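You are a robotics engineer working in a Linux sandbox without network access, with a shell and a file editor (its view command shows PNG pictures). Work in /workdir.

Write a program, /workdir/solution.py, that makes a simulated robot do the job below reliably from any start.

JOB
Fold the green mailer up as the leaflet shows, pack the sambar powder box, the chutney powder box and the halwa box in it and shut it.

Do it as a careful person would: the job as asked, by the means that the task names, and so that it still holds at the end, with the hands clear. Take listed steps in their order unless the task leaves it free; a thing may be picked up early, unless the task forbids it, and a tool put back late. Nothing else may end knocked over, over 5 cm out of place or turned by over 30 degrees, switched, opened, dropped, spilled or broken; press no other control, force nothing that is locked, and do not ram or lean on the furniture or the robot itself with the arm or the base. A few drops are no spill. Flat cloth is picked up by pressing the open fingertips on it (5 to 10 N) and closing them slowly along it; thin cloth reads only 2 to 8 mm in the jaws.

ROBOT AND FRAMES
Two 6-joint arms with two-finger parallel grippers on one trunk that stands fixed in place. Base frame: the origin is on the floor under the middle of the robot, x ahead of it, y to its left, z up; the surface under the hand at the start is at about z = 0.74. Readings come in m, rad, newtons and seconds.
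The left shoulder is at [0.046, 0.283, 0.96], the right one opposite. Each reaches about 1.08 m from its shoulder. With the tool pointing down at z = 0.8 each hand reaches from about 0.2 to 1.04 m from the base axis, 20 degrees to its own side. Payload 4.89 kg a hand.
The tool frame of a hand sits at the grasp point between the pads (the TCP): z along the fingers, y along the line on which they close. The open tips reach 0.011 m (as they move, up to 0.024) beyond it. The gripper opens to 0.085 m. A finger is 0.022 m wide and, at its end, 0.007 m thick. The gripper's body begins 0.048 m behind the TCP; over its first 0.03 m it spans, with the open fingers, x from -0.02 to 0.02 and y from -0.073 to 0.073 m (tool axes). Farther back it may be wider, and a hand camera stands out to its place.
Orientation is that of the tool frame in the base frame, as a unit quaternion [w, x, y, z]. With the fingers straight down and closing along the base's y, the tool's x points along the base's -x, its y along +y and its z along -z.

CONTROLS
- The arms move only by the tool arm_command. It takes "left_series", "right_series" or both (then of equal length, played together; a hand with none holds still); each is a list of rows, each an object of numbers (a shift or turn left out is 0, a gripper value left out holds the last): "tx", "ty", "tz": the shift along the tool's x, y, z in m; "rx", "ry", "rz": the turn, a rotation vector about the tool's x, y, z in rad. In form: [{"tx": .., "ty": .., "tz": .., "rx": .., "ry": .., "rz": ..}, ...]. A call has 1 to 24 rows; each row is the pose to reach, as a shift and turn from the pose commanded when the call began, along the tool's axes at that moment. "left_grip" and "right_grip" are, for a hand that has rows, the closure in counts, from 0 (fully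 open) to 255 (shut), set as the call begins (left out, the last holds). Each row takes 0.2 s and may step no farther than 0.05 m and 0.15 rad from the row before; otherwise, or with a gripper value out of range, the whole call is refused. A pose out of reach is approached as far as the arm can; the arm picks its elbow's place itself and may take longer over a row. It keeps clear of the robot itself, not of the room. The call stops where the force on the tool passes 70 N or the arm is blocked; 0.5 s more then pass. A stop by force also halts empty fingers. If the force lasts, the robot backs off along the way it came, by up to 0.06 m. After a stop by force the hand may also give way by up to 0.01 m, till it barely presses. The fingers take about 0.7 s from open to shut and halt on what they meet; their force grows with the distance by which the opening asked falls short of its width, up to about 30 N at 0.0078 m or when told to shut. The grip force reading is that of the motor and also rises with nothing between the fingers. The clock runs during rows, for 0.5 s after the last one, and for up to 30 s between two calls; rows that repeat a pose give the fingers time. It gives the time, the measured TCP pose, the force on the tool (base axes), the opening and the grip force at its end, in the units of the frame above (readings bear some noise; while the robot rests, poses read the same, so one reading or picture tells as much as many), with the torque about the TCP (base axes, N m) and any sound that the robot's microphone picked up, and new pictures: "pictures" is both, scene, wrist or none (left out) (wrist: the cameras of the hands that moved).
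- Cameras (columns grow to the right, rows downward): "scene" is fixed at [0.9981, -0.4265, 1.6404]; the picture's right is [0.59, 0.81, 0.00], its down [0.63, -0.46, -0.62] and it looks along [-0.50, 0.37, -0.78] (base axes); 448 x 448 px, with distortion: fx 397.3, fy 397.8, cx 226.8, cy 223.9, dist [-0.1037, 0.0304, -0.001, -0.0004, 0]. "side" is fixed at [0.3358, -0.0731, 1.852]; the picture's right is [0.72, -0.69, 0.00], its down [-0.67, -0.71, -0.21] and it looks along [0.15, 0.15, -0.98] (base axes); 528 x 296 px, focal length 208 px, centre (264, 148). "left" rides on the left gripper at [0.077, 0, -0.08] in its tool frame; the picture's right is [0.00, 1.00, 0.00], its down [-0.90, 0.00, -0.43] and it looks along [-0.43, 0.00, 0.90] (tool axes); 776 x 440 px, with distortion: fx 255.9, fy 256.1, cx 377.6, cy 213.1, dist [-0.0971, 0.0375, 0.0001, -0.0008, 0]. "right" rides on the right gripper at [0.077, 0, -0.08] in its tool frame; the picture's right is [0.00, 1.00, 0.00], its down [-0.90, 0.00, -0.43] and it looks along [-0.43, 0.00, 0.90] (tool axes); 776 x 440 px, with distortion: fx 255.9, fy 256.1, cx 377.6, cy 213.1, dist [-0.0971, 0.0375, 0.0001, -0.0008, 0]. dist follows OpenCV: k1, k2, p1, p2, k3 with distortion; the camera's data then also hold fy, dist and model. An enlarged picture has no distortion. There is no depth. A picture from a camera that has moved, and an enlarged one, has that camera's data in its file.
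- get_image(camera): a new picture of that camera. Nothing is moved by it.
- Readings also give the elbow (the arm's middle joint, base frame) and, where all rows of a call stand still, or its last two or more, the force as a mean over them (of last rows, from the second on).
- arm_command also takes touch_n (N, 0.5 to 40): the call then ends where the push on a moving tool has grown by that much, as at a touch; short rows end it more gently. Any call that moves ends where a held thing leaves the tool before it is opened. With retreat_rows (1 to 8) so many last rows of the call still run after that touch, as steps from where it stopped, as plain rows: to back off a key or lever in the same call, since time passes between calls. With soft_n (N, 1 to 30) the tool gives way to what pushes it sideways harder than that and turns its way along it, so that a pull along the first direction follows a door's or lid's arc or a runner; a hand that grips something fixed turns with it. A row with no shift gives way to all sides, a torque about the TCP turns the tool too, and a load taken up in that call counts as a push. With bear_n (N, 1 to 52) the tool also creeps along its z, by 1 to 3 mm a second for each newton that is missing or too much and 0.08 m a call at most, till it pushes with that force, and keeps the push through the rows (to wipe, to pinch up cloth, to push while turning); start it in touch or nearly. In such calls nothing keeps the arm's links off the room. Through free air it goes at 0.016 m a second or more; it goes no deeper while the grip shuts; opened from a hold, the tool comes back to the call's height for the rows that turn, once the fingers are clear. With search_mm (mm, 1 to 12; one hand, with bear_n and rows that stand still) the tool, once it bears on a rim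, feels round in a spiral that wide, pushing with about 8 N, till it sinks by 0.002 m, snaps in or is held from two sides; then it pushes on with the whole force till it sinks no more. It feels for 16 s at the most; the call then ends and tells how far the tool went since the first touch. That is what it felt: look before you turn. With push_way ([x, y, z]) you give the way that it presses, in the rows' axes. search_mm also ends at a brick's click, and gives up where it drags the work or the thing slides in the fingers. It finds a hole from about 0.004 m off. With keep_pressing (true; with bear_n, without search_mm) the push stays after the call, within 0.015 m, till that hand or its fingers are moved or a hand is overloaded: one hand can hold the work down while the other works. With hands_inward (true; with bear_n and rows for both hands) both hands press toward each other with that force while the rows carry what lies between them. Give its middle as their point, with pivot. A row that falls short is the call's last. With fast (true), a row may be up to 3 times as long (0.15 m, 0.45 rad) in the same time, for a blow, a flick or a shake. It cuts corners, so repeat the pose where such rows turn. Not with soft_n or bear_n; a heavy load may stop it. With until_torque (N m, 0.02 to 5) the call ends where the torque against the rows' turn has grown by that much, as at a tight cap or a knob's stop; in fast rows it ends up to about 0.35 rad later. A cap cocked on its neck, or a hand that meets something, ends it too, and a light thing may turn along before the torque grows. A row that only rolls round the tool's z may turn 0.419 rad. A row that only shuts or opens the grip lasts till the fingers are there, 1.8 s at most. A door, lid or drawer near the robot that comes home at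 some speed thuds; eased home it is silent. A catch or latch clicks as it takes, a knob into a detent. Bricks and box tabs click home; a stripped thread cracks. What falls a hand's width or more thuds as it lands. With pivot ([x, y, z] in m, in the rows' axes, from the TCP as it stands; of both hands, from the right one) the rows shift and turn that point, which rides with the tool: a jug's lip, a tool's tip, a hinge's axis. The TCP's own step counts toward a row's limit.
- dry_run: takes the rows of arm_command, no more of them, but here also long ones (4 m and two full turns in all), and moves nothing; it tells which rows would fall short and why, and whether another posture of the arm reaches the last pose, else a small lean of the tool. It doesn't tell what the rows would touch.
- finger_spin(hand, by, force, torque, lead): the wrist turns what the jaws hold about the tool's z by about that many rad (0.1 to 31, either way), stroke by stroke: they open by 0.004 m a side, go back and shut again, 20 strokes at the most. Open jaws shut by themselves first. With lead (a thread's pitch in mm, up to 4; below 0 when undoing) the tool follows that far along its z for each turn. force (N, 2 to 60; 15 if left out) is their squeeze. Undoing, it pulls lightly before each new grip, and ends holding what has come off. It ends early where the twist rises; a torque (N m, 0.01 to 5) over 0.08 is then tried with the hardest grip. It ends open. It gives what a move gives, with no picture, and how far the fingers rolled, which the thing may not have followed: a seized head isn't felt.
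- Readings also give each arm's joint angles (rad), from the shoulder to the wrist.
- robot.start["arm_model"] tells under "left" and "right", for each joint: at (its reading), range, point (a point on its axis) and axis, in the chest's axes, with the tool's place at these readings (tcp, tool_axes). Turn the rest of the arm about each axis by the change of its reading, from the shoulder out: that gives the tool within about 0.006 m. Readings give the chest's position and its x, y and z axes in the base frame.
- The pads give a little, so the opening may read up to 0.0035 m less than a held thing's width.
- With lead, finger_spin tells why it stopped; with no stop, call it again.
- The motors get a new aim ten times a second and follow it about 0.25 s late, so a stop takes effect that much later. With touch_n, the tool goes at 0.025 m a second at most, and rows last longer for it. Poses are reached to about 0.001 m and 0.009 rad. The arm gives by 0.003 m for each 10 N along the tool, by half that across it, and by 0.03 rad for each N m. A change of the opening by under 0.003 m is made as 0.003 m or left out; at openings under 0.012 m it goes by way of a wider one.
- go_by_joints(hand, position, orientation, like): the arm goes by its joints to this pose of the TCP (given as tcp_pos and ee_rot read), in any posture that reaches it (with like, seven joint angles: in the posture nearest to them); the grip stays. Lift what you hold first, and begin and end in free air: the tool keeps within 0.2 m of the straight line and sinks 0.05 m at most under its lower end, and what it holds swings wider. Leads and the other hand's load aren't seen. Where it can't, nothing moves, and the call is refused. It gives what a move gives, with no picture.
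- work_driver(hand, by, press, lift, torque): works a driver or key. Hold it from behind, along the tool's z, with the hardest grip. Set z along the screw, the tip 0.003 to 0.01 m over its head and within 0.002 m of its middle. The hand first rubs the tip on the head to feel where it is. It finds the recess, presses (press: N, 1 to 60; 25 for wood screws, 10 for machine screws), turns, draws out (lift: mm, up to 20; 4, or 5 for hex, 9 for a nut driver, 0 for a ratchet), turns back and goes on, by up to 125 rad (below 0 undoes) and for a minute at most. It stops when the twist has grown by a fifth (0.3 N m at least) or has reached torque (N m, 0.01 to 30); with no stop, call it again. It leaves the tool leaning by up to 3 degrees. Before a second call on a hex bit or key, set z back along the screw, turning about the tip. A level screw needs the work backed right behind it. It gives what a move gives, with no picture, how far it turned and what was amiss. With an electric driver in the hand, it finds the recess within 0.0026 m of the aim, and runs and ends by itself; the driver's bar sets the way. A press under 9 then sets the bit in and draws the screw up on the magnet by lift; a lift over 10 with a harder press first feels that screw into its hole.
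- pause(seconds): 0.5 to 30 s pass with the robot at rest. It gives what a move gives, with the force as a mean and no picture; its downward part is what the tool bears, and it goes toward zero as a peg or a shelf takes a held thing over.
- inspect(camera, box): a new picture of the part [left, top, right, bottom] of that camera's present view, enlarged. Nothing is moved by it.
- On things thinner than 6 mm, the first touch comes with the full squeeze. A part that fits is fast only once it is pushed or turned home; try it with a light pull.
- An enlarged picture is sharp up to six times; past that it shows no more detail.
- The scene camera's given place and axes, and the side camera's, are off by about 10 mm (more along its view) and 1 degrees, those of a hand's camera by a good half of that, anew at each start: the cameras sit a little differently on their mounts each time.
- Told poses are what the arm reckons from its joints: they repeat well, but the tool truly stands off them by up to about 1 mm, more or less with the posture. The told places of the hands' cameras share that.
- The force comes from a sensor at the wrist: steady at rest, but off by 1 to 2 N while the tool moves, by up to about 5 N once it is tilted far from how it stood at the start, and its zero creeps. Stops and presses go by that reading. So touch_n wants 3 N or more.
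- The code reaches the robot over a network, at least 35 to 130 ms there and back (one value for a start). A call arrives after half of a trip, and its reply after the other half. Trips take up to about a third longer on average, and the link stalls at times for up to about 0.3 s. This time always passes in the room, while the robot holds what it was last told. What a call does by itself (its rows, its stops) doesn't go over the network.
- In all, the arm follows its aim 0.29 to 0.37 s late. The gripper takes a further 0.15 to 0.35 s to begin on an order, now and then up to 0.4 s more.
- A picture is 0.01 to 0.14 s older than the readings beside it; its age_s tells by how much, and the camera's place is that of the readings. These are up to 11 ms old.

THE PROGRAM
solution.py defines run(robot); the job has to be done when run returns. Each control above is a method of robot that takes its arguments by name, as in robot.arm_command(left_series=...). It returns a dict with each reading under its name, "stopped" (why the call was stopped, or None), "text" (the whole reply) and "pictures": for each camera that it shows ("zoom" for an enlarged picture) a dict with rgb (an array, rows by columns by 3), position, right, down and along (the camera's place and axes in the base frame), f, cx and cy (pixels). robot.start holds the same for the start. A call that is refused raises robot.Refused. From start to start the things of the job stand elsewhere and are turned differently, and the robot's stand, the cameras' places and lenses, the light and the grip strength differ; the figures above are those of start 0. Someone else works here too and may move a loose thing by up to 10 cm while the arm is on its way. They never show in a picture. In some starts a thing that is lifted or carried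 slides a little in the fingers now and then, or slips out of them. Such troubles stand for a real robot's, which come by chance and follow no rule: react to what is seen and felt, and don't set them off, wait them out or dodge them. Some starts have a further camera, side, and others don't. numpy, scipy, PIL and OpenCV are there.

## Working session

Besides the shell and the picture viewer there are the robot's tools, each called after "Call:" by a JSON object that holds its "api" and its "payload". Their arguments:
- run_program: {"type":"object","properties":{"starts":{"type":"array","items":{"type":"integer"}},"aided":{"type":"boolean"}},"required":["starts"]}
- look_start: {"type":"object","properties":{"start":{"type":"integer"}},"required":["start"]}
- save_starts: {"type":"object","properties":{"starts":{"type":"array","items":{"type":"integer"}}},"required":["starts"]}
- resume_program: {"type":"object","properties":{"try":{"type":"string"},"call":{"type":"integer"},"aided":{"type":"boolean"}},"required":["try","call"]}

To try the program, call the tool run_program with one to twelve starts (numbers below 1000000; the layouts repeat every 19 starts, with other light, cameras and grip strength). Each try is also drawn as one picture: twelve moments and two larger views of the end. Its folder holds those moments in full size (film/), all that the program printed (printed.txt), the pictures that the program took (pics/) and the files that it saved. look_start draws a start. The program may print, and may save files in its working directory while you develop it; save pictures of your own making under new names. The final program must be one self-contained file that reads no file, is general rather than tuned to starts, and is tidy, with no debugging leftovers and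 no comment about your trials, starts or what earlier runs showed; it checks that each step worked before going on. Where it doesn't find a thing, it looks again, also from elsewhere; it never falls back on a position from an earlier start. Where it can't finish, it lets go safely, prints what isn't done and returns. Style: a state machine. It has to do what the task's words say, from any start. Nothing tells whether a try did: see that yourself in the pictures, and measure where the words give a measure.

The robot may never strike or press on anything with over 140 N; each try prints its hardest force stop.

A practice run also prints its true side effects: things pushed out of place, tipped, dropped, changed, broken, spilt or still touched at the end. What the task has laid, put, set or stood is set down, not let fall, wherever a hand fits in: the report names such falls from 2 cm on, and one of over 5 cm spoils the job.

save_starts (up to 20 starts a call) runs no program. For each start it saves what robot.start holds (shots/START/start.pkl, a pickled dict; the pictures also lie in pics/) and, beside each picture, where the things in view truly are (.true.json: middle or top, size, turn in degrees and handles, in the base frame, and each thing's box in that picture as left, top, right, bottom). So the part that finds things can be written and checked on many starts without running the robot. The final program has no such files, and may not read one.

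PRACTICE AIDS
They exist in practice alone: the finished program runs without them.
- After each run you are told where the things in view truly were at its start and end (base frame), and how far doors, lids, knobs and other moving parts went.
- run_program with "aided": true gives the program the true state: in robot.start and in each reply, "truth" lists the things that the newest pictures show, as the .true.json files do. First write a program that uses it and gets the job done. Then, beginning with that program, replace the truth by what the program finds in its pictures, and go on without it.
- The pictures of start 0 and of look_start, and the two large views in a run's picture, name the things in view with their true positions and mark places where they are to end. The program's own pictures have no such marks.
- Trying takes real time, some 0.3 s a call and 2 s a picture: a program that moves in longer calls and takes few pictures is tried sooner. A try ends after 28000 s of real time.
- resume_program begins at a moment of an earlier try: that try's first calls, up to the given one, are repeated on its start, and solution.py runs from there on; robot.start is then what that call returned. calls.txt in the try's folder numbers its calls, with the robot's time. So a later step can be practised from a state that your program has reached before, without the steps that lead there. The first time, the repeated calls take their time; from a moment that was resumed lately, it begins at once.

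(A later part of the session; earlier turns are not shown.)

```bash
cd /workdir && ls && wc -l src/*.py && cat src/00_head.py src/10_geometry.py src/20_arms.py
```

```text
dev
pics
runs
shots
solution.py
src
start0
   18 src/00_head.py
  163 src/10_geometry.py
  133 src/20_arms.py
  362 src/30_seeing.py
  176 src/40_hands.py
  250 src/50_folding.py
  162 src/60_packing.py
   88 src/70_closing.py
  181 src/80_job.py
 1533 total
"""Folds the green mailer, packs the three boxes into it and shuts it.

The hand cameras are calibrated on the flat blank. After each step a model of the
mailer is fitted to their pictures, which gives its place and its crease angles;
a step whose result falls short is done again.
"""
from collections import Counter
from contextlib import suppress
from functools import cached_property

import cv2
import numpy as np
from scipy.ndimage import map_coordinates
from scipy.spatial.transform import Rotation


class Trouble(Exception):
    """A step cannot go on."""
# ---------------------------------------------------------------- geometry

HANDS = ("left", "right")
DOWN = np.diag([-1.0, 1.0, -1.0])       # fingers down, camera towards the robot
UP = np.array([0.0, 0.0, 1.0])
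TABLE_Z = 0.74
OPEN = 85.0                             # mm between the pads
PAD_HALF_WIDTH = 11.0
PAD_THICKNESS = 7.5


def sin(degrees):
    return np.sin(np.radians(degrees))


def cos(degrees):
    return np.cos(np.radians(degrees))


def wrap(degrees, middle=0.0):
    return (degrees - middle + 180.0) % 360.0 - 180.0 + middle


def unit(vector):
    vector = np.asarray(vector, float)
    return vector / np.linalg.norm(vector, axis=-1, keepdims=True)


def span(first, last, step):
    return np.linspace(first, last, max(2, int(np.ceil(abs(last - first) / step)) + 1))


def turn(axis, degrees):
    """Rotation matrix about 'x', 'y', 'z' or a unit vector."""
    if isinstance(axis, str):
        axis = np.eye(3)["xyz".index(axis)]
    return cv2.Rodrigues(np.radians(degrees) * np.asarray(axis, float))[0]


def attitude(camera=-90.0, lean=0.0, towards=0.0):
    """Tool axes: the camera stands at one bearing, the hand leans towards another."""
    return turn((-sin(towards), cos(towards), 0.0), lean) @ turn("z", camera + 180.0) @ DOWN


def tip_reach(gap):
    """How far the fingertips stand beyond the TCP at this opening, in mm."""
    return np.sqrt(57.5 ** 2 - (gap / 2 - 5.7) ** 2) - 33.2


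def tip(gap=0.0, x=0.0, y=0.0):
    """A point of the tool, level with the fingertips, in mm."""
    return np.array([x, y, tip_reach(gap)])


def leading_corner(axes, direction, gap=0.0):
    """The point of the fingertips that goes first along a direction."""
    local = np.clip(4 * axes.T @ direction, -1, 1)
    return tip(gap, PAD_HALF_WIDTH * local[0], (gap / 2 + PAD_THICKNESS) * local[1])


class Frame:
    """A place on the table; points in it are in mm above the table top."""

    def __init__(self, x, y, yaw):
        self.x, self.y, self.yaw = float(x), float(y), float(yaw)
        self.origin = np.array([x, y, TABLE_Z])
        self.axes = turn("z", yaw)

    def to_base(self, points):
        return self.origin + np.asarray(points, float) @ self.axes.T / 1000.0

    def from_base(self, points):
        return (np.asarray(points, float) - self.origin) @ self.axes * 1000.0

    def moved(self, x, y, yaw=0.0):
        """This frame shifted along its own axes and turned."""
        return Frame(*self.to_base((x, y, 0.0))[:2], self.yaw + yaw)

    def is_near(self, goal, mm, degrees):
        return np.linalg.norm(self.from_base(goal.origin)) < mm and abs(wrap(goal.yaw - self.yaw)) < degrees

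    def way_to(self, goal):
        """Frames that lead to another one in small steps."""
        shift, swing = self.from_base(goal.origin)[:2], wrap(goal.yaw - self.yaw)
        shares = span(0.0, 1.0, 1 / max(abs(swing) / 4, np.linalg.norm(shift) / 15, 1))[1:]
        return [self.moved(*shift * share, swing * share) for share in shares]

    def pose(self, point, axes, tool_point=None):
        """The TCP pose that puts a point of the tool (default: the shut tips) at a point."""
        tool_point = tip() if tool_point is None else tool_point
        return self.to_base(np.asarray(point, float) - axes @ tool_point), self.axes @ axes


# ---------------------------------------------------------------- the mailer and the boxes

CARD = 3.0
HALF_LENGTH, HALF_WIDTH, HEIGHT = 108.3, 60.4, 63.0
EAR_X, WING_X = 104.8, 97.0
LID_Y, TUCK_Y, END_Y = 123.4, 241.0, 297.5
TOP_X, INNER_X, END_X = 171.4, 178.1, 237.5
SIDES = {"left": -1, "right": 1}
MIDDLE = np.array([0.0, 50.0, 0.0])     # middle of the flat blank
BLANK_RADIUS = 260.0

BOXES = {"sambar": (90.0, 52.0), "chutney": (75.0, 50.0), "halwa": (85.0, 50.0)}
BOX_HEIGHT = 20.0


def mirrored(half):
    return half + [(-x, y) for x, y in reversed(half)]


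def make_panels():
    """name: (parent, point on the crease, axis of folding, outline), as the blank lies flat."""
    notch = [(10.5 * cos(a), -LID_Y + 10.5 * sin(a)) for a in (75, 50, 25, 0)]
    corner = [(72 + 20 * cos(a), END_Y - 20 + 20 * sin(a)) for a in (0, 22, 45, 68, 90)]
    ear = [(EAR_X, 63), (156, 63), (159.5, 68), (159.5, 105), (135, 118.5), (EAR_X, 121)]
    wing = [(WING_X, 126), (105, 127.5), (115, 132), (123, 137.5), (135, 151), (144, 164),
            (150, 176), (150, 215), (WING_X, 234)]
    panels = {
        "base": (None, None, None,
                 mirrored([(HALF_LENGTH, -HALF_WIDTH), (HALF_LENGTH, HALF_WIDTH)])),
        "front": ("base", (0, -HALF_WIDTH), (-1, 0),
                  mirrored(notch + [(EAR_X, -LID_Y), (EAR_X, -HALF_WIDTH)])),
        "back": ("base", (0, HALF_WIDTH), (1, 0), mirrored([(EAR_X, HALF_WIDTH), (EAR_X, LID_Y)])),
        "lid": ("back", (0, LID_Y), (1, 0), mirrored([(WING_X, LID_Y), (WING_X, TUCK_Y)])),
        "tuck": ("lid", (0, TUCK_Y), (1, 0), mirrored([(92, TUCK_Y)] + corner)),
    }
    for side, s in SIDES.items():
        def add(name, parent, x, outline):
            panels[f"{side} {name}"] = (parent, (s * x, 0), (0, -s), [(s * u, v) for u, v in outline])

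        def strip(x0, y0, x1, y1):
            return [(x0, -y0), (x1, -y1), (x1, y1), (x0, y0)]

        add("front ear", "front", EAR_X, [(u, -v) for u, v in ear])
        add("back ear", "back", EAR_X, ear)
        add("wing", "lid", WING_X, wing)
        add("outer", "base", HALF_LENGTH, strip(HALF_LENGTH, 61.7, TOP_X, 61.7))
        add("top", f"{side} outer", TOP_X, strip(TOP_X, 57.4, INNER_X, 57.4))
        add("inner", f"{side} top", INNER_X, strip(INNER_X, 57.4, END_X, 54.5))
    return panels


PANELS = make_panels()


def place_panels(angles):
    """name: (rotation, shift) that carries each panel from flat to the given crease angles."""
    placed = {"base": (np.eye(3), np.zeros(3))}
    for name, (parent, point, axis, _) in PANELS.items():
        if parent:
            outer_turn, outer_shift = placed[parent]
            point = np.array([*point, CARD / 2])
            own = turn((*axis, 0.0), angles.get(name, 0.0))
            placed[name] = (outer_turn @ own, outer_turn @ (point - own @ point) + outer_shift)
    return placed


def on_panel(angles, name, x, y, z=0.0):
    """Where a point of the flat blank (z = 0: its outer face) lies, and the panel's axes."""
    axes, shift = place_panels(angles)[name]
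    return axes @ (x, y, z) + shift, axes
# ---------------------------------------------------------------- the arms

ROLL_MIDDLE = {"left": -30.0, "right": 30.0}     # middle of each wrist's travel, degrees
FREE_FORCE = 2.5                                 # N; under it a hand counts as touching nothing


def split_attitude(hand, axes):
    """(lean vector, roll about the upright) of a tool, in radians."""
    pivot = np.cross((0.0, 0.0, -1.0), axes[:, 2])
    size = np.linalg.norm(pivot)
    lean = pivot * np.arctan2(size, -axes[2, 2]) / max(size, 1e-12)
    flat = Rotation.from_rotvec(-lean).as_matrix() @ axes @ DOWN
    roll = wrap(np.degrees(np.arctan2(flat[1, 0], flat[0, 0])), ROLL_MIDDLE[hand])
    return np.array([lean[0], lean[1], np.radians(roll)])


def arm_span(hand, pose):
    """The distance from shoulder to wrist that a pose takes; the elbow folds no closer than 0.15 m."""
    place, axes = pose
    wrist = place - 0.242 * axes[:, 2] - (0.06, -0.42 * SIDES[hand], 0.96)
    bearing = np.arctan2(wrist[1], wrist[0]) - SIDES[hand] * np.arcsin(min(0.134 / np.hypot(*wrist[:2]), 1.0))
    across = np.array([-np.sin(bearing), np.cos(bearing), 0.0])
    return np.linalg.norm(wrist - (wrist @ across) * across - 0.1 * unit(np.cross(axes[:, 2], across)))


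def join_attitude(parts):
    lean = Rotation.from_rotvec([parts[0], parts[1], 0.0]).as_matrix()
    return lean @ turn("z", np.degrees(parts[2])) @ DOWN


class Arms:
    """Both arms: poses go in, rows go out, and the pose last commanded is kept."""

    def __init__(self, robot):
        self.robot = robot
        self.reading = robot.start
        self.aim = {hand: self.pose(hand) for hand in HANDS}
        self.loaded = dict.fromkeys(HANDS, False)
        self.carrying = {}
        self.clicks = 0

    def pose(self, hand):
        w, x, y, z = self.reading[f"{hand}_ee_rot"]
        return np.array(self.reading[f"{hand}_tcp_pos"]), Rotation.from_quat([x, y, z, w]).as_matrix()

    def force(self, hand):
        return np.array(self.reading[f"{hand}_contact_force"])

    def gap(self, hand):
        return self.reading[f"{hand}_finger_gap"] * 1000.0

    def take(self, reading):
        self.reading = reading
        self.clicks += sum(line.count("click") for line in reading["text"].splitlines() if line.startswith("heard"))

    def picture(self, camera):
        return self.robot.get_image(camera=camera)["pictures"][camera]

    def rest(self, seconds=0.5):
        self.take(self.robot.pause(seconds=seconds))

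    def plan(self, ways, step):
        """The ways through the poses, cut into steps that one row may take; the hands keep in step."""
        plans, last = {hand: [] for hand in ways}, dict(self.aim)
        for index in range(max(map(len, ways.values()))):
            legs, count = {}, 1
            for hand, poses in ways.items():
                (p0, r0), (p1, r1) = last[hand], poses[min(index, len(poses) - 1)]
                a0, a1 = split_attitude(hand, r0), split_attitude(hand, r1)
                swing = np.hypot(np.linalg.norm((a1 - a0)[:2]), a1[2] - a0[2])
                count = max(count, int(np.ceil(max(np.linalg.norm(p1 - p0) / step, swing / 0.12))))
                legs[hand], last[hand] = (p0, p1, a0, a1), (p1, r1)
            for hand, (p0, p1, a0, a1) in legs.items():
                plans[hand] += [(p0 + (p1 - p0) * share, join_attitude(a0 + (a1 - a0) * share))
                                for share in np.arange(1, count + 1) / count]
        return plans

    def move(self, ways, gap=None, step=0.045, **options):
        """Take each hand through its poses; gives the reason of a stop, or None."""
        for hand in ways:
            if np.linalg.norm(self.force(hand)) < FREE_FORCE and not self.loaded[hand]:
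                self.aim[hand] = self.pose(hand)
        plans = self.plan(ways, step)
        length = len(plans[hand])
        for first in range(0, length, 24):
            part = {hand: rows[first:first + 24] for hand, rows in plans.items()}
            call = dict(options)
            for hand, rows in part.items():
                call[f"{hand}_series"] = [self.row(hand, pose) for pose in rows]
                if gap is not None and first == 0:
                    call[f"{hand}_grip"] = grip_counts(gap)
            self.take(self.robot.arm_command(**call))
            stopped = self.reading["stopped"]
            self.aim.update({hand: rows[-1] for hand, rows in part.items()})
            if stopped:
                self.aim = {hand: self.pose(hand) for hand in HANDS}
            if stopped and "left the tool" in stopped and not self.carrying:
                rest = {hand: self.remaining(hand, rows, first) for hand, rows in plans.items()}
                return self.move(rest, None, step, **options)
            if stopped:
                return stopped
            if any(map(self.falls_short, ways)):
                self.aim = {hand: self.pose(hand) for hand in HANDS}
                raise Trouble("a pose is out of reach")
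        return None

    def falls_short(self, hand):
        return np.linalg.norm(self.pose(hand)[0] - self.aim[hand][0]) > 0.015 + np.linalg.norm(self.force(hand)) / 1200

    def remaining(self, hand, rows, first):
        """The rows that lie beyond the one at which the hand stands."""
        place, axes = self.aim[hand]
        away = [np.linalg.norm(p - place) + 0.05 * np.linalg.norm(r - axes) for p, r in rows[first:first + 24]]
        return rows[min(first + int(np.argmin(away)) + 1, len(rows) - 1):]

    def row(self, hand, pose):
        place, axes = self.aim[hand]
        numbers = np.r_[axes.T @ (pose[0] - place), Rotation.from_matrix(axes.T @ pose[1]).as_rotvec()]
        return dict(zip(("tx", "ty", "tz", "rx", "ry", "rz"), map(float, numbers)))

    def go(self, hand, poses, gap=None, **options):
        return self.move({hand: poses}, gap, **options)

    def shift(self, hand, vector, **options):
        place, axes = self.aim[hand]
        return self.go(hand, [(place + vector, axes)], **options)

    def grip(self, hand, gap):
        self.go(hand, [self.aim[hand]], gap)


def grip_counts(gap):
    return int(np.clip(round(255 * (1 - gap / OPEN)), 0, 255))
```

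```bash
cd /workdir && cat src/30_seeing.py
```

```text
# ---------------------------------------------------------------- pictures

GREEN = 0.12                            # least greenness of the mailer's card
MOUNT_SPREAD = np.array([6.0, 6.0, 6.0, 0.7, 0.7, 0.7])     # mm and degrees


def greenness(rgb):
    return (rgb[..., 1] - np.maximum(rgb[..., 0], rgb[..., 2])) / (rgb[..., 1] + 10.0)


def chroma(rgb):
    """(redness, yellowness), which do not change with the brightness."""
    level = np.log(rgb + 10.0)
    return level[..., :2] - level[..., 1:]


def is_robot(rgb):
    """The colours of the grippers and arms: dark grey or light blue."""
    warmth = chroma(rgb).sum(-1)
    return (greenness(rgb) < GREEN) & ((warmth < -0.25) | (warmth < 0.22) & (rgb.max(-1) < 75))


def grid(*axes):
    return np.stack(np.meshgrid(*axes, indexing="ij"), -1)


class View:
    """A picture and its camera; the mount is the camera's offset from its told place."""

    def __init__(self, picture, mount):
        self.rgb = cv2.GaussianBlur(np.asarray(picture["rgb"], np.float32), (0, 0), 0.6)
        self.place = np.array(picture["position"], float)
        self.axes = np.column_stack([picture["right"], picture["down"], picture["along"]])
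        self.focal = np.array([picture["f"], picture.get("fy", picture["f"])])
        self.centre = np.array([picture["cx"], picture["cy"]]) - 0.5
        self.lens = picture.get("dist", np.zeros(5))
        self.mount = mount

    def camera(self):
        return (self.place + self.axes @ self.mount[:3] / 1000.0,
                self.axes @ cv2.Rodrigues(np.radians(self.mount[3:]))[0])

    def project(self, points):
        place, axes = self.camera()
        seen = (points - place) @ axes
        x, y = np.moveaxis(np.clip(seen[..., :2] / np.maximum(seen[..., 2:], 1e-6), -2.2, 2.2), -1, 0)
        k1, k2, p1, p2, k3 = self.lens
        r2 = np.minimum(x * x + y * y, 4.8)
        gain = 1 + r2 * (k1 + r2 * (k2 + r2 * k3))
        bent = np.stack([x * gain + 2 * p1 * x * y + p2 * (r2 + 2 * x * x),
                         y * gain + 2 * p2 * x * y + p1 * (r2 + 2 * y * y)], -1)
        return bent * self.focal + self.centre

    def sample(self, pixels):
        """The colours at these pixels; black outside the picture."""
        colours = [map_coordinates(self.rgb[..., k], [pixels[..., 1], pixels[..., 0]], order=1) for k in range(3)]
        return np.stack(colours, -1)

    def colours(self, points):
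        return self.sample(self.project(points))

    @cached_property
    def rays(self):
        """A coarse bundle of rays, and for each how much it speaks for card."""
        place, axes = self.camera()
        rays = unit(grid(span(-1.7, 1.7, 0.024), span(-0.95, 0.95, 0.024), [1.0]).reshape(-1, 3)) @ axes.T
        rgb = self.colours(place + rays)
        useful = ~is_robot(rgb) & (rays[:, 2] < 0.1)
        return rays[useful], np.where(greenness(rgb[useful]) > GREEN, 1.0, -1.0)


# ---------------------------------------------------------------- finding the mailer

CHART_SIZE, CHART_ORIGIN = np.array([500, 440]), np.array([250.0, 135.0])


def make_charts():
    """For each panel, a mask of it in the flat blank, at 1 mm a pixel."""
    charts = np.zeros((len(PANELS), *CHART_SIZE[::-1]), np.uint8)
    for chart, (_, _, _, outline) in zip(charts, PANELS.values()):
        cv2.fillPoly(chart, [np.round(outline + CHART_ORIGIN).astype(np.int32)], 1)
    return charts.astype(bool)


def make_rim():
    """Points along the panels' outlines: panel, place, outward direction, and whether it is a cut edge."""
    rim = []
    for index, (name, (_, _, _, outline)) in enumerate(PANELS.items()):
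        creases = [(point, axis) for key, (parent, point, axis, _) in PANELS.items() if parent and name in (key, parent)]
        corners = np.array(outline, float)
        sense = np.sign(cv2.contourArea(corners.astype(np.float32), True))
        for start, end in zip(corners, np.roll(corners, -1, 0)):
            count = max(1, round(np.linalg.norm(end - start) / 6.0))
            outward = sense * unit(end - start)[::-1] * (1, -1)
            for share in (np.arange(count) + 0.5) / count:
                spot = start + (end - start) * share
                cut = all(abs((spot - point) @ np.abs(axis[::-1])) > 0.5 for point, axis in creases)
                rim.append((index, (*spot, CARD / 2), (*outward, 0.0), cut))
    return [np.array(column) for column in zip(*rim)]


CHARTS = make_charts()
RIM_PANEL, RIM_PLACE, RIM_OUTWARD, RIM_CUT = make_rim()


class Shape:
    """The mailer at a place on the table, with given crease angles."""

    def __init__(self, frame, angles):
        self.frame, self.angles = frame, angles
        placed = place_panels(angles).values()
        self.turns = np.array([frame.axes @ axes for axes, _ in placed])
        self.shifts = frame.to_base([shift for _, shift in placed])

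    def directions(self, panels, vectors):
        return np.einsum("nij,nj->ni", self.turns[panels], vectors)

    def points(self, panels, spots):
        return self.shifts[panels] + self.directions(panels, spots) / 1000.0

    def first_hit(self, eye, rays):
        """How far (mm) each ray goes till it meets card."""
        nearest = np.full(len(rays), np.inf)
        for chart, axes, shift in zip(CHARTS, self.turns, self.shifts):
            start, way = (eye - shift) @ axes * 1000.0, rays @ axes
            far = (CARD / 2 - start[2]) / (way[:, 2] + 1e-9)
            spot = np.clip(start[:2] + far[:, None] * way[:, :2] + CHART_ORIGIN + 0.5, 0, CHART_SIZE - 1).astype(int)
            hit = (far > 0) & chart[spot[:, 1], spot[:, 0]]
            nearest[hit] = np.minimum(nearest[hit], far[hit])
        return nearest

    def votes(self, views):
        """By how many the green rays outnumber the others among those that meet this shape."""
        return sum(view.rays[1][np.isfinite(self.first_hit(view.camera()[0], view.rays[0]))].sum() for view in views)

    def edges(self, view, reach):
        """The rim points that a view should show, each with the edge found within reach (pixels) of it."""
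        eye = view.camera()[0]
        facing = self.turns[RIM_PANEL, :, 2]
        tilt = np.sum(unit(eye - self.points(RIM_PANEL, RIM_PLACE)) * facing, -1)
        spots = RIM_PLACE + np.sign(tilt)[:, None] * UP * CARD / 2
        points, outward = self.points(RIM_PANEL, spots), self.directions(RIM_PANEL, RIM_OUTWARD)
        rays, far = unit(points - eye), np.linalg.norm(points - eye, axis=-1) * 1000.0
        aside = unit(np.cross(rays, np.cross(outward, facing)))
        aside *= np.sign(np.sum(aside * outward, -1))[:, None]
        behind = self.first_hit(eye, unit(points + 0.005 * aside - eye))
        brown = RIM_CUT & (np.sum(rays * outward, -1) < -0.45) & (behind > far + 15)
        shown = (np.abs(tilt) > 0.2) & (self.first_hit(eye, rays) > far - 3) & (np.isinf(behind) | brown)
        pixels = view.project(points[shown])
        along = view.project((points + 0.001 * np.cross(outward, facing))[shown]) - pixels
        normals = unit(along[:, ::-1] * (1, -1) + 1e-9)
        normals *= np.sign(np.sum(normals * (view.project((points + 0.001 * aside)[shown]) - pixels), -1))[:, None]
        offsets, found, hidden = find_edges(view, pixels, normals, reach)
        keep = np.flatnonzero(shown)[found]
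        targets = (pixels + offsets[:, None] * normals)[found]
        return RIM_PANEL[keep], spots[keep], targets, normals[found], np.count_nonzero(found | ~hidden)


def find_edges(view, pixels, normals, reach):
    """Search along each normal for the place where green ends: offset, found, hidden."""
    steps = np.arange(-reach - 4.0, reach + 11.1, 0.5)
    rgb = view.sample(pixels[:, None] + steps[None, :, None] * normals[:, None])
    green, tone, robot = greenness(rgb), rgb[..., 1] - rgb[..., 0], is_robot(rgb)

    def moved(values, by):
        return values[..., 8 + by:len(steps) - 22 + by]

    fall = moved(tone, -2) - moved(tone, 2)
    good = ((moved(green, -5) > GREEN) & (moved(green, -5) - moved(green, 3) > 0.1)
            & ~(moved(robot, 5) & moved(robot, 20)) & (fall > 3.0))
    good[:, 1:-1] &= (fall[:, 1:-1] >= fall[:, :-2]) & (fall[:, 1:-1] >= fall[:, 2:])
    good[:, [0, -1]] = False
    best = np.argmax(good * np.sqrt(np.abs(fall)) * np.exp(-(moved(steps, 0) / reach) ** 2), -1).clip(1)
    before, peak, after = (fall[np.arange(len(fall)), best + k] for k in (-1, 0, 1))
    fine = (after - before) / np.maximum(2 * (2 * peak - before - after), 1e-6)
    return steps[8 + best] + 0.5 * fine, good.any(-1), robot.mean(-1) > 0.3


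def fit_shape(views, shape, free=(), mounts=()):
    """Lay the shape's edges on those in the pictures; gives the shape and the share of edges that agree.

    The place is fitted, with the crease angles named in free and, in place, the given camera mounts.
    """
    count = 3 + len(free)

    def unpack(state):
        for mount, values in zip(mounts, state[count:].reshape(-1, 6)):
            mount[:] = values
        bent = {name: shape.angles.get(name, 0.0) + by for name, by in zip(free, state[3:count])}
        return Shape(shape.frame.moved(*state[:3]), {**shape.angles, **bent})

    def misfit(state, matches):
        moved = unpack(state)
        return np.concatenate([np.sum((view.project(moved.points(panels, spots)) - targets) * normals, -1)
                               for view, (panels, spots, targets, normals, _) in zip(views, matches)])

    state = np.r_[np.zeros(count), np.ravel(mounts)]
    spread = np.r_[30.0, 30.0, 15.0, np.full(len(free), 2.0), np.tile(MOUNT_SPREAD, len(mounts))]
    for reach in (14, 10, 6, 4, 3):
        matches = [unpack(state).edges(view, reach) for view in views]
        for _ in range(4):
            off = misfit(state, matches)
            slopes = np.column_stack([(misfit(state + 0.01 * step, matches) - off) / 0.01 for step in np.eye(len(state))])
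            weighted = slopes.T / (1 + (off / (0.25 * reach)) ** 2)
            state = state - np.linalg.solve(weighted @ slopes + np.diag(spread ** -2), weighted @ off + state * spread ** -2)
    agreeing = np.count_nonzero(np.abs(misfit(state, matches)) < 1.5)
    return unpack(state), agreeing / max(sum(match[-1] for match in matches), 30)


def search_place(views, shape):
    """The shape where it covers most green, within a hand's width of where it was."""
    for reach, swing in ((120.0, 36.0), (24.0, 8.0)):
        shifts = np.linspace(-reach, reach, 7)
        moves = grid(shifts, shifts, np.linspace(-swing, swing, 5)).reshape(-1, 3)
        shape = max((Shape(shape.frame.moved(*move), shape.angles) for move in moves), key=lambda one: one.votes(views))
    return shape


def search_angle(views, shape, name):
    """The shape with one crease, which may have fallen short, at the angle that the pictures speak for most."""
    def support(one):
        found, due = np.sum([(len(panels), count) for panels, *_, count in (one.edges(view, 3) for view in views)], 0)
        return one.votes(views) + found - (due - found) - 0.04 * abs(one.angles[name] - shape.angles[name])

    angles = np.arange(shape.angles[name] + 10.0, -5.0, -5.0)
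    return max((Shape(shape.frame, {**shape.angles, name: angle}) for angle in angles), key=support)


def search_blank(views):
    """The flat blank, wherever it lies on the table."""
    step, half = 6.0, 50
    cells = grid(np.arange(-100, 1250, step), np.arange(-800, 800, step), [0.0])[:, :, 0]
    votes = np.zeros(cells.shape[:2], np.float32)
    for view in views:
        rgb = view.colours(cells / 1000.0 + TABLE_Z * UP)
        votes += np.where(greenness(rgb) > GREEN, 1.0, -1.0) * ~is_robot(rgb)
    chart, around = CHARTS.any(0), grid(*[np.arange(-half, half + 1) * step] * 2, [0.0])[:, :, 0]
    found = []
    for yaw in np.arange(-180.0, 180.0, 4.0):
        spot = np.clip((around @ turn("z", yaw) + MIDDLE)[..., :2] + CHART_ORIGIN, 0, CHART_SIZE - 1).astype(int)
        match = cv2.matchTemplate(votes.clip(-1, 1), chart[spot[..., 1], spot[..., 0]].astype(np.float32), cv2.TM_CCORR)
        row, column = np.unravel_index(np.argmax(match), match.shape)
        found.append((match[row, column], *cells[row + half, column + half, :2] / 1000.0, yaw))
    return Shape(Frame(*max(found)[1:]).moved(*-MIDDLE[:2]), {})


# ---------------------------------------------------------------- finding the boxes

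BORDER = 4.0                            # mm of colour round a box's white label
CLEAR = 0.06                            # least step in chroma from label to border
BORDER_HUES = {"chutney": 5.0, "sambar": 42.0, "halwa": 80.0}       # degrees in the chroma plane


def border_contrasts(view, name, places, height):
    """For each place (x, y, yaw) of a box: the step in chroma from label to border, on its four sides."""
    length, width = BOXES[name]
    spots = np.array([[[(x * (width / 2 - inset), along * (length / 2 - 9)) if x else (along * (width / 2 - 9), y * (length / 2 - inset))
                        for along in np.linspace(-1, 1, 7)]
                       for x, y in ((1, 0), (-1, 0), (0, 1), (0, -1))]
                      for inset in (BORDER - 2.0, BORDER + 2.0)]) @ (1, 1j) / 1000.0
    spots = (places[:, :2] @ (1, 1j))[:, None, None, None] + np.exp(1j * np.radians(places[:, 2]))[:, None, None, None] * spots
    rgb = view.colours(np.stack([spots.real, spots.imag, np.full(spots.shape, TABLE_Z + height / 1000.0)], -1))
    hues = chroma(rgb)
    return np.mean((hues[:, 0] - hues[:, 1]) * ~is_robot(rgb).any(1)[..., None], -2)


def fit_box(view, name, near, height=BOX_HEIGHT, reach=12.0, swing=90.0):
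    """The best place of a box close to a frame, and how clearly it shows (0: not at all)."""
    hue = np.array([cos(BORDER_HUES[name]), sin(BORDER_HUES[name])])
    best = np.array([near.x, near.y, near.yaw])
    for reach, step, swing, notch in ((reach, 3.0, swing, 9.0), (3.0, 1.0, 6.0, 2.0), (0.8, 0.4, 1.5, 0.5)):
        shifts = span(-reach, reach, step) / 1000.0
        places = best + grid(shifts, shifts, span(-swing, swing, notch)).reshape(-1, 3)
        contrasts = border_contrasts(view, name, places, height)
        index = np.argmax(np.sqrt((contrasts @ hue).clip(0)).sum(-1))
        best, sides = places[index], contrasts[index]
    seen = np.degrees(np.arctan2(*sides.sum(0)[::-1]))
    its_colour = min(BORDER_HUES, key=lambda key: abs(BORDER_HUES[key] - seen)) == name
    return Frame(*best), np.sort(sides @ hue)[:2].clip(0).prod() ** 0.5 * its_colour


def pale_patches(view, count):
    """The middles of the label-sized patches that stand out most by being pale."""
    cells = grid(np.arange(0.15, 1.05, 0.004), np.arange(-0.8, 0.8, 0.004), [TABLE_Z + BOX_HEIGHT / 1000.0])[:, :, 0]
    rgb = view.colours(cells)
    warmth = chroma(rgb).sum(-1).clip(0.0, 1.2)
    label = cv2.blur((~is_robot(rgb) & (greenness(rgb) < GREEN)).astype(np.float32), (9, 9)) > 0.7
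    contrast = (cv2.blur(warmth, (25, 25)) - cv2.blur(warmth, (9, 9))) * label
    peaks = np.argwhere((contrast > 0.03) & (contrast == cv2.dilate(contrast, np.ones((13, 13)))))
    return [Frame(*cells[row, column, :2], 0.0) for row, column in sorted(peaks, key=lambda peak: -contrast[tuple(peak)])[:count]]


def search_boxes(views, names, guesses=None, height=BOX_HEIGHT, reach=12.0):
    """name: frame, for those of the boxes that the pictures show, near the guesses or anywhere on the table."""
    patches = [(view, patch) for view in views for patch in guesses or pale_patches(view, 6)]
    found = {}
    for name in names:
        fits = [fit_box(view, name, patch, height, reach) for view, patch in patches]
        box, contrast = max(fits, key=lambda fit: fit[1], default=(None, 0.0))
        if contrast > CLEAR:
            found[name] = box
    return found


# ---------------------------------------------------------------- the table

WORKING_HALF_WIDTH = 0.375              # m to each side in which no box may stand while the mailer is folded


class Table:
    """A map of the table top: where it ends, and where the leaflet's stand takes up room."""

    STEP = 0.005

    def __init__(self, views, frame, boxes):
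        self.xs, self.ys = np.arange(0.15, 1.05, self.STEP), np.arange(-0.6, 0.6, self.STEP)
        self.cells = grid(self.xs, self.ys, [TABLE_Z])[:, :, 0]
        from_blank = self.from_blank(frame)
        top = (from_blank < 0.008) | (self.from_boxes(boxes) < 0.06)
        for view in views:
            rgb = view.colours(self.cells)
            plain = ~is_robot(rgb) & (greenness(rgb) < 0.0)
            beside = plain & (from_blank > 0.01) & (from_blank < 0.06)
            if beside.any():
                red, yellow = np.moveaxis(chroma(rgb) - np.median(chroma(rgb[beside]), 0), -1, 0)
                wood = plain & (red + yellow > -0.12) & (np.abs(red - yellow) < 0.2)
                top |= cv2.medianBlur(wood.astype(np.uint8), 5) > 0
        self.top = cv2.morphologyEx(top.astype(np.uint8), cv2.MORPH_CLOSE, np.ones((5, 5))) > 0
        middle = np.searchsorted(self.xs, frame.to_base(MIDDLE)[0])
        on_top = self.top[:middle, np.abs(self.ys) < 0.4].mean(1) > 0.6
        self.near = self.xs[middle - np.argmin(np.r_[on_top[::-1], False])]
        self.far = self.xs[middle - 1 + np.argmin(np.pad(self.top[middle:], ((0, 1), (0, 0))), 0)]

    def distance_to(self, mask):
        return cv2.distanceTransform((~mask).astype(np.uint8), cv2.DIST_L2, 5) * self.STEP

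    def from_blank(self, frame):
        spot = np.clip(frame.from_base(self.cells)[..., :2] + CHART_ORIGIN, 0, CHART_SIZE - 1).astype(int)
        return self.distance_to(CHARTS.any(0)[spot[..., 1], spot[..., 0]])

    def from_boxes(self, boxes):
        distances = [np.linalg.norm(self.cells - box.origin, axis=-1) for box in boxes]
        return np.min([np.ones(self.cells.shape[:2]), *distances], 0)

    def place(self, wanted, in_front, behind):
        """A working place on the middle line, with room (m) towards the robot and towards the leaflet."""
        return Frame(min(max(wanted, self.near + in_front), self.far[np.abs(self.ys) < 0.16].min() - behind), 0.0, -90.0)

    def turning_x(self):
        """How far out the blank's middle may lie while it is turned."""
        radius = BLANK_RADIUS / 1000.0 + 0.015
        within = np.abs(self.ys) < radius
        return np.min(self.far[within] - np.sqrt(radius ** 2 - self.ys[within] ** 2))

    def parking(self, box, others, frame):
        """The free spot beside the working room that is nearest to a box."""
        free = ((self.distance_to(~self.top) > 0.07) & (self.from_boxes(others) > 0.125) & (self.from_blank(frame) > 0.07)
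                & (self.cells[..., 1] * np.sign(box.y) > WORKING_HALF_WIDTH + 0.03) & (np.abs(self.cells[..., 0] - 0.6) < 0.16))
        if not free.any():
            raise Trouble("there is no room to set a box aside")
        spots = self.cells[free]
        return Frame(*spots[np.argmin(np.linalg.norm(spots - box.origin, axis=-1))][:2], -90.0)
```

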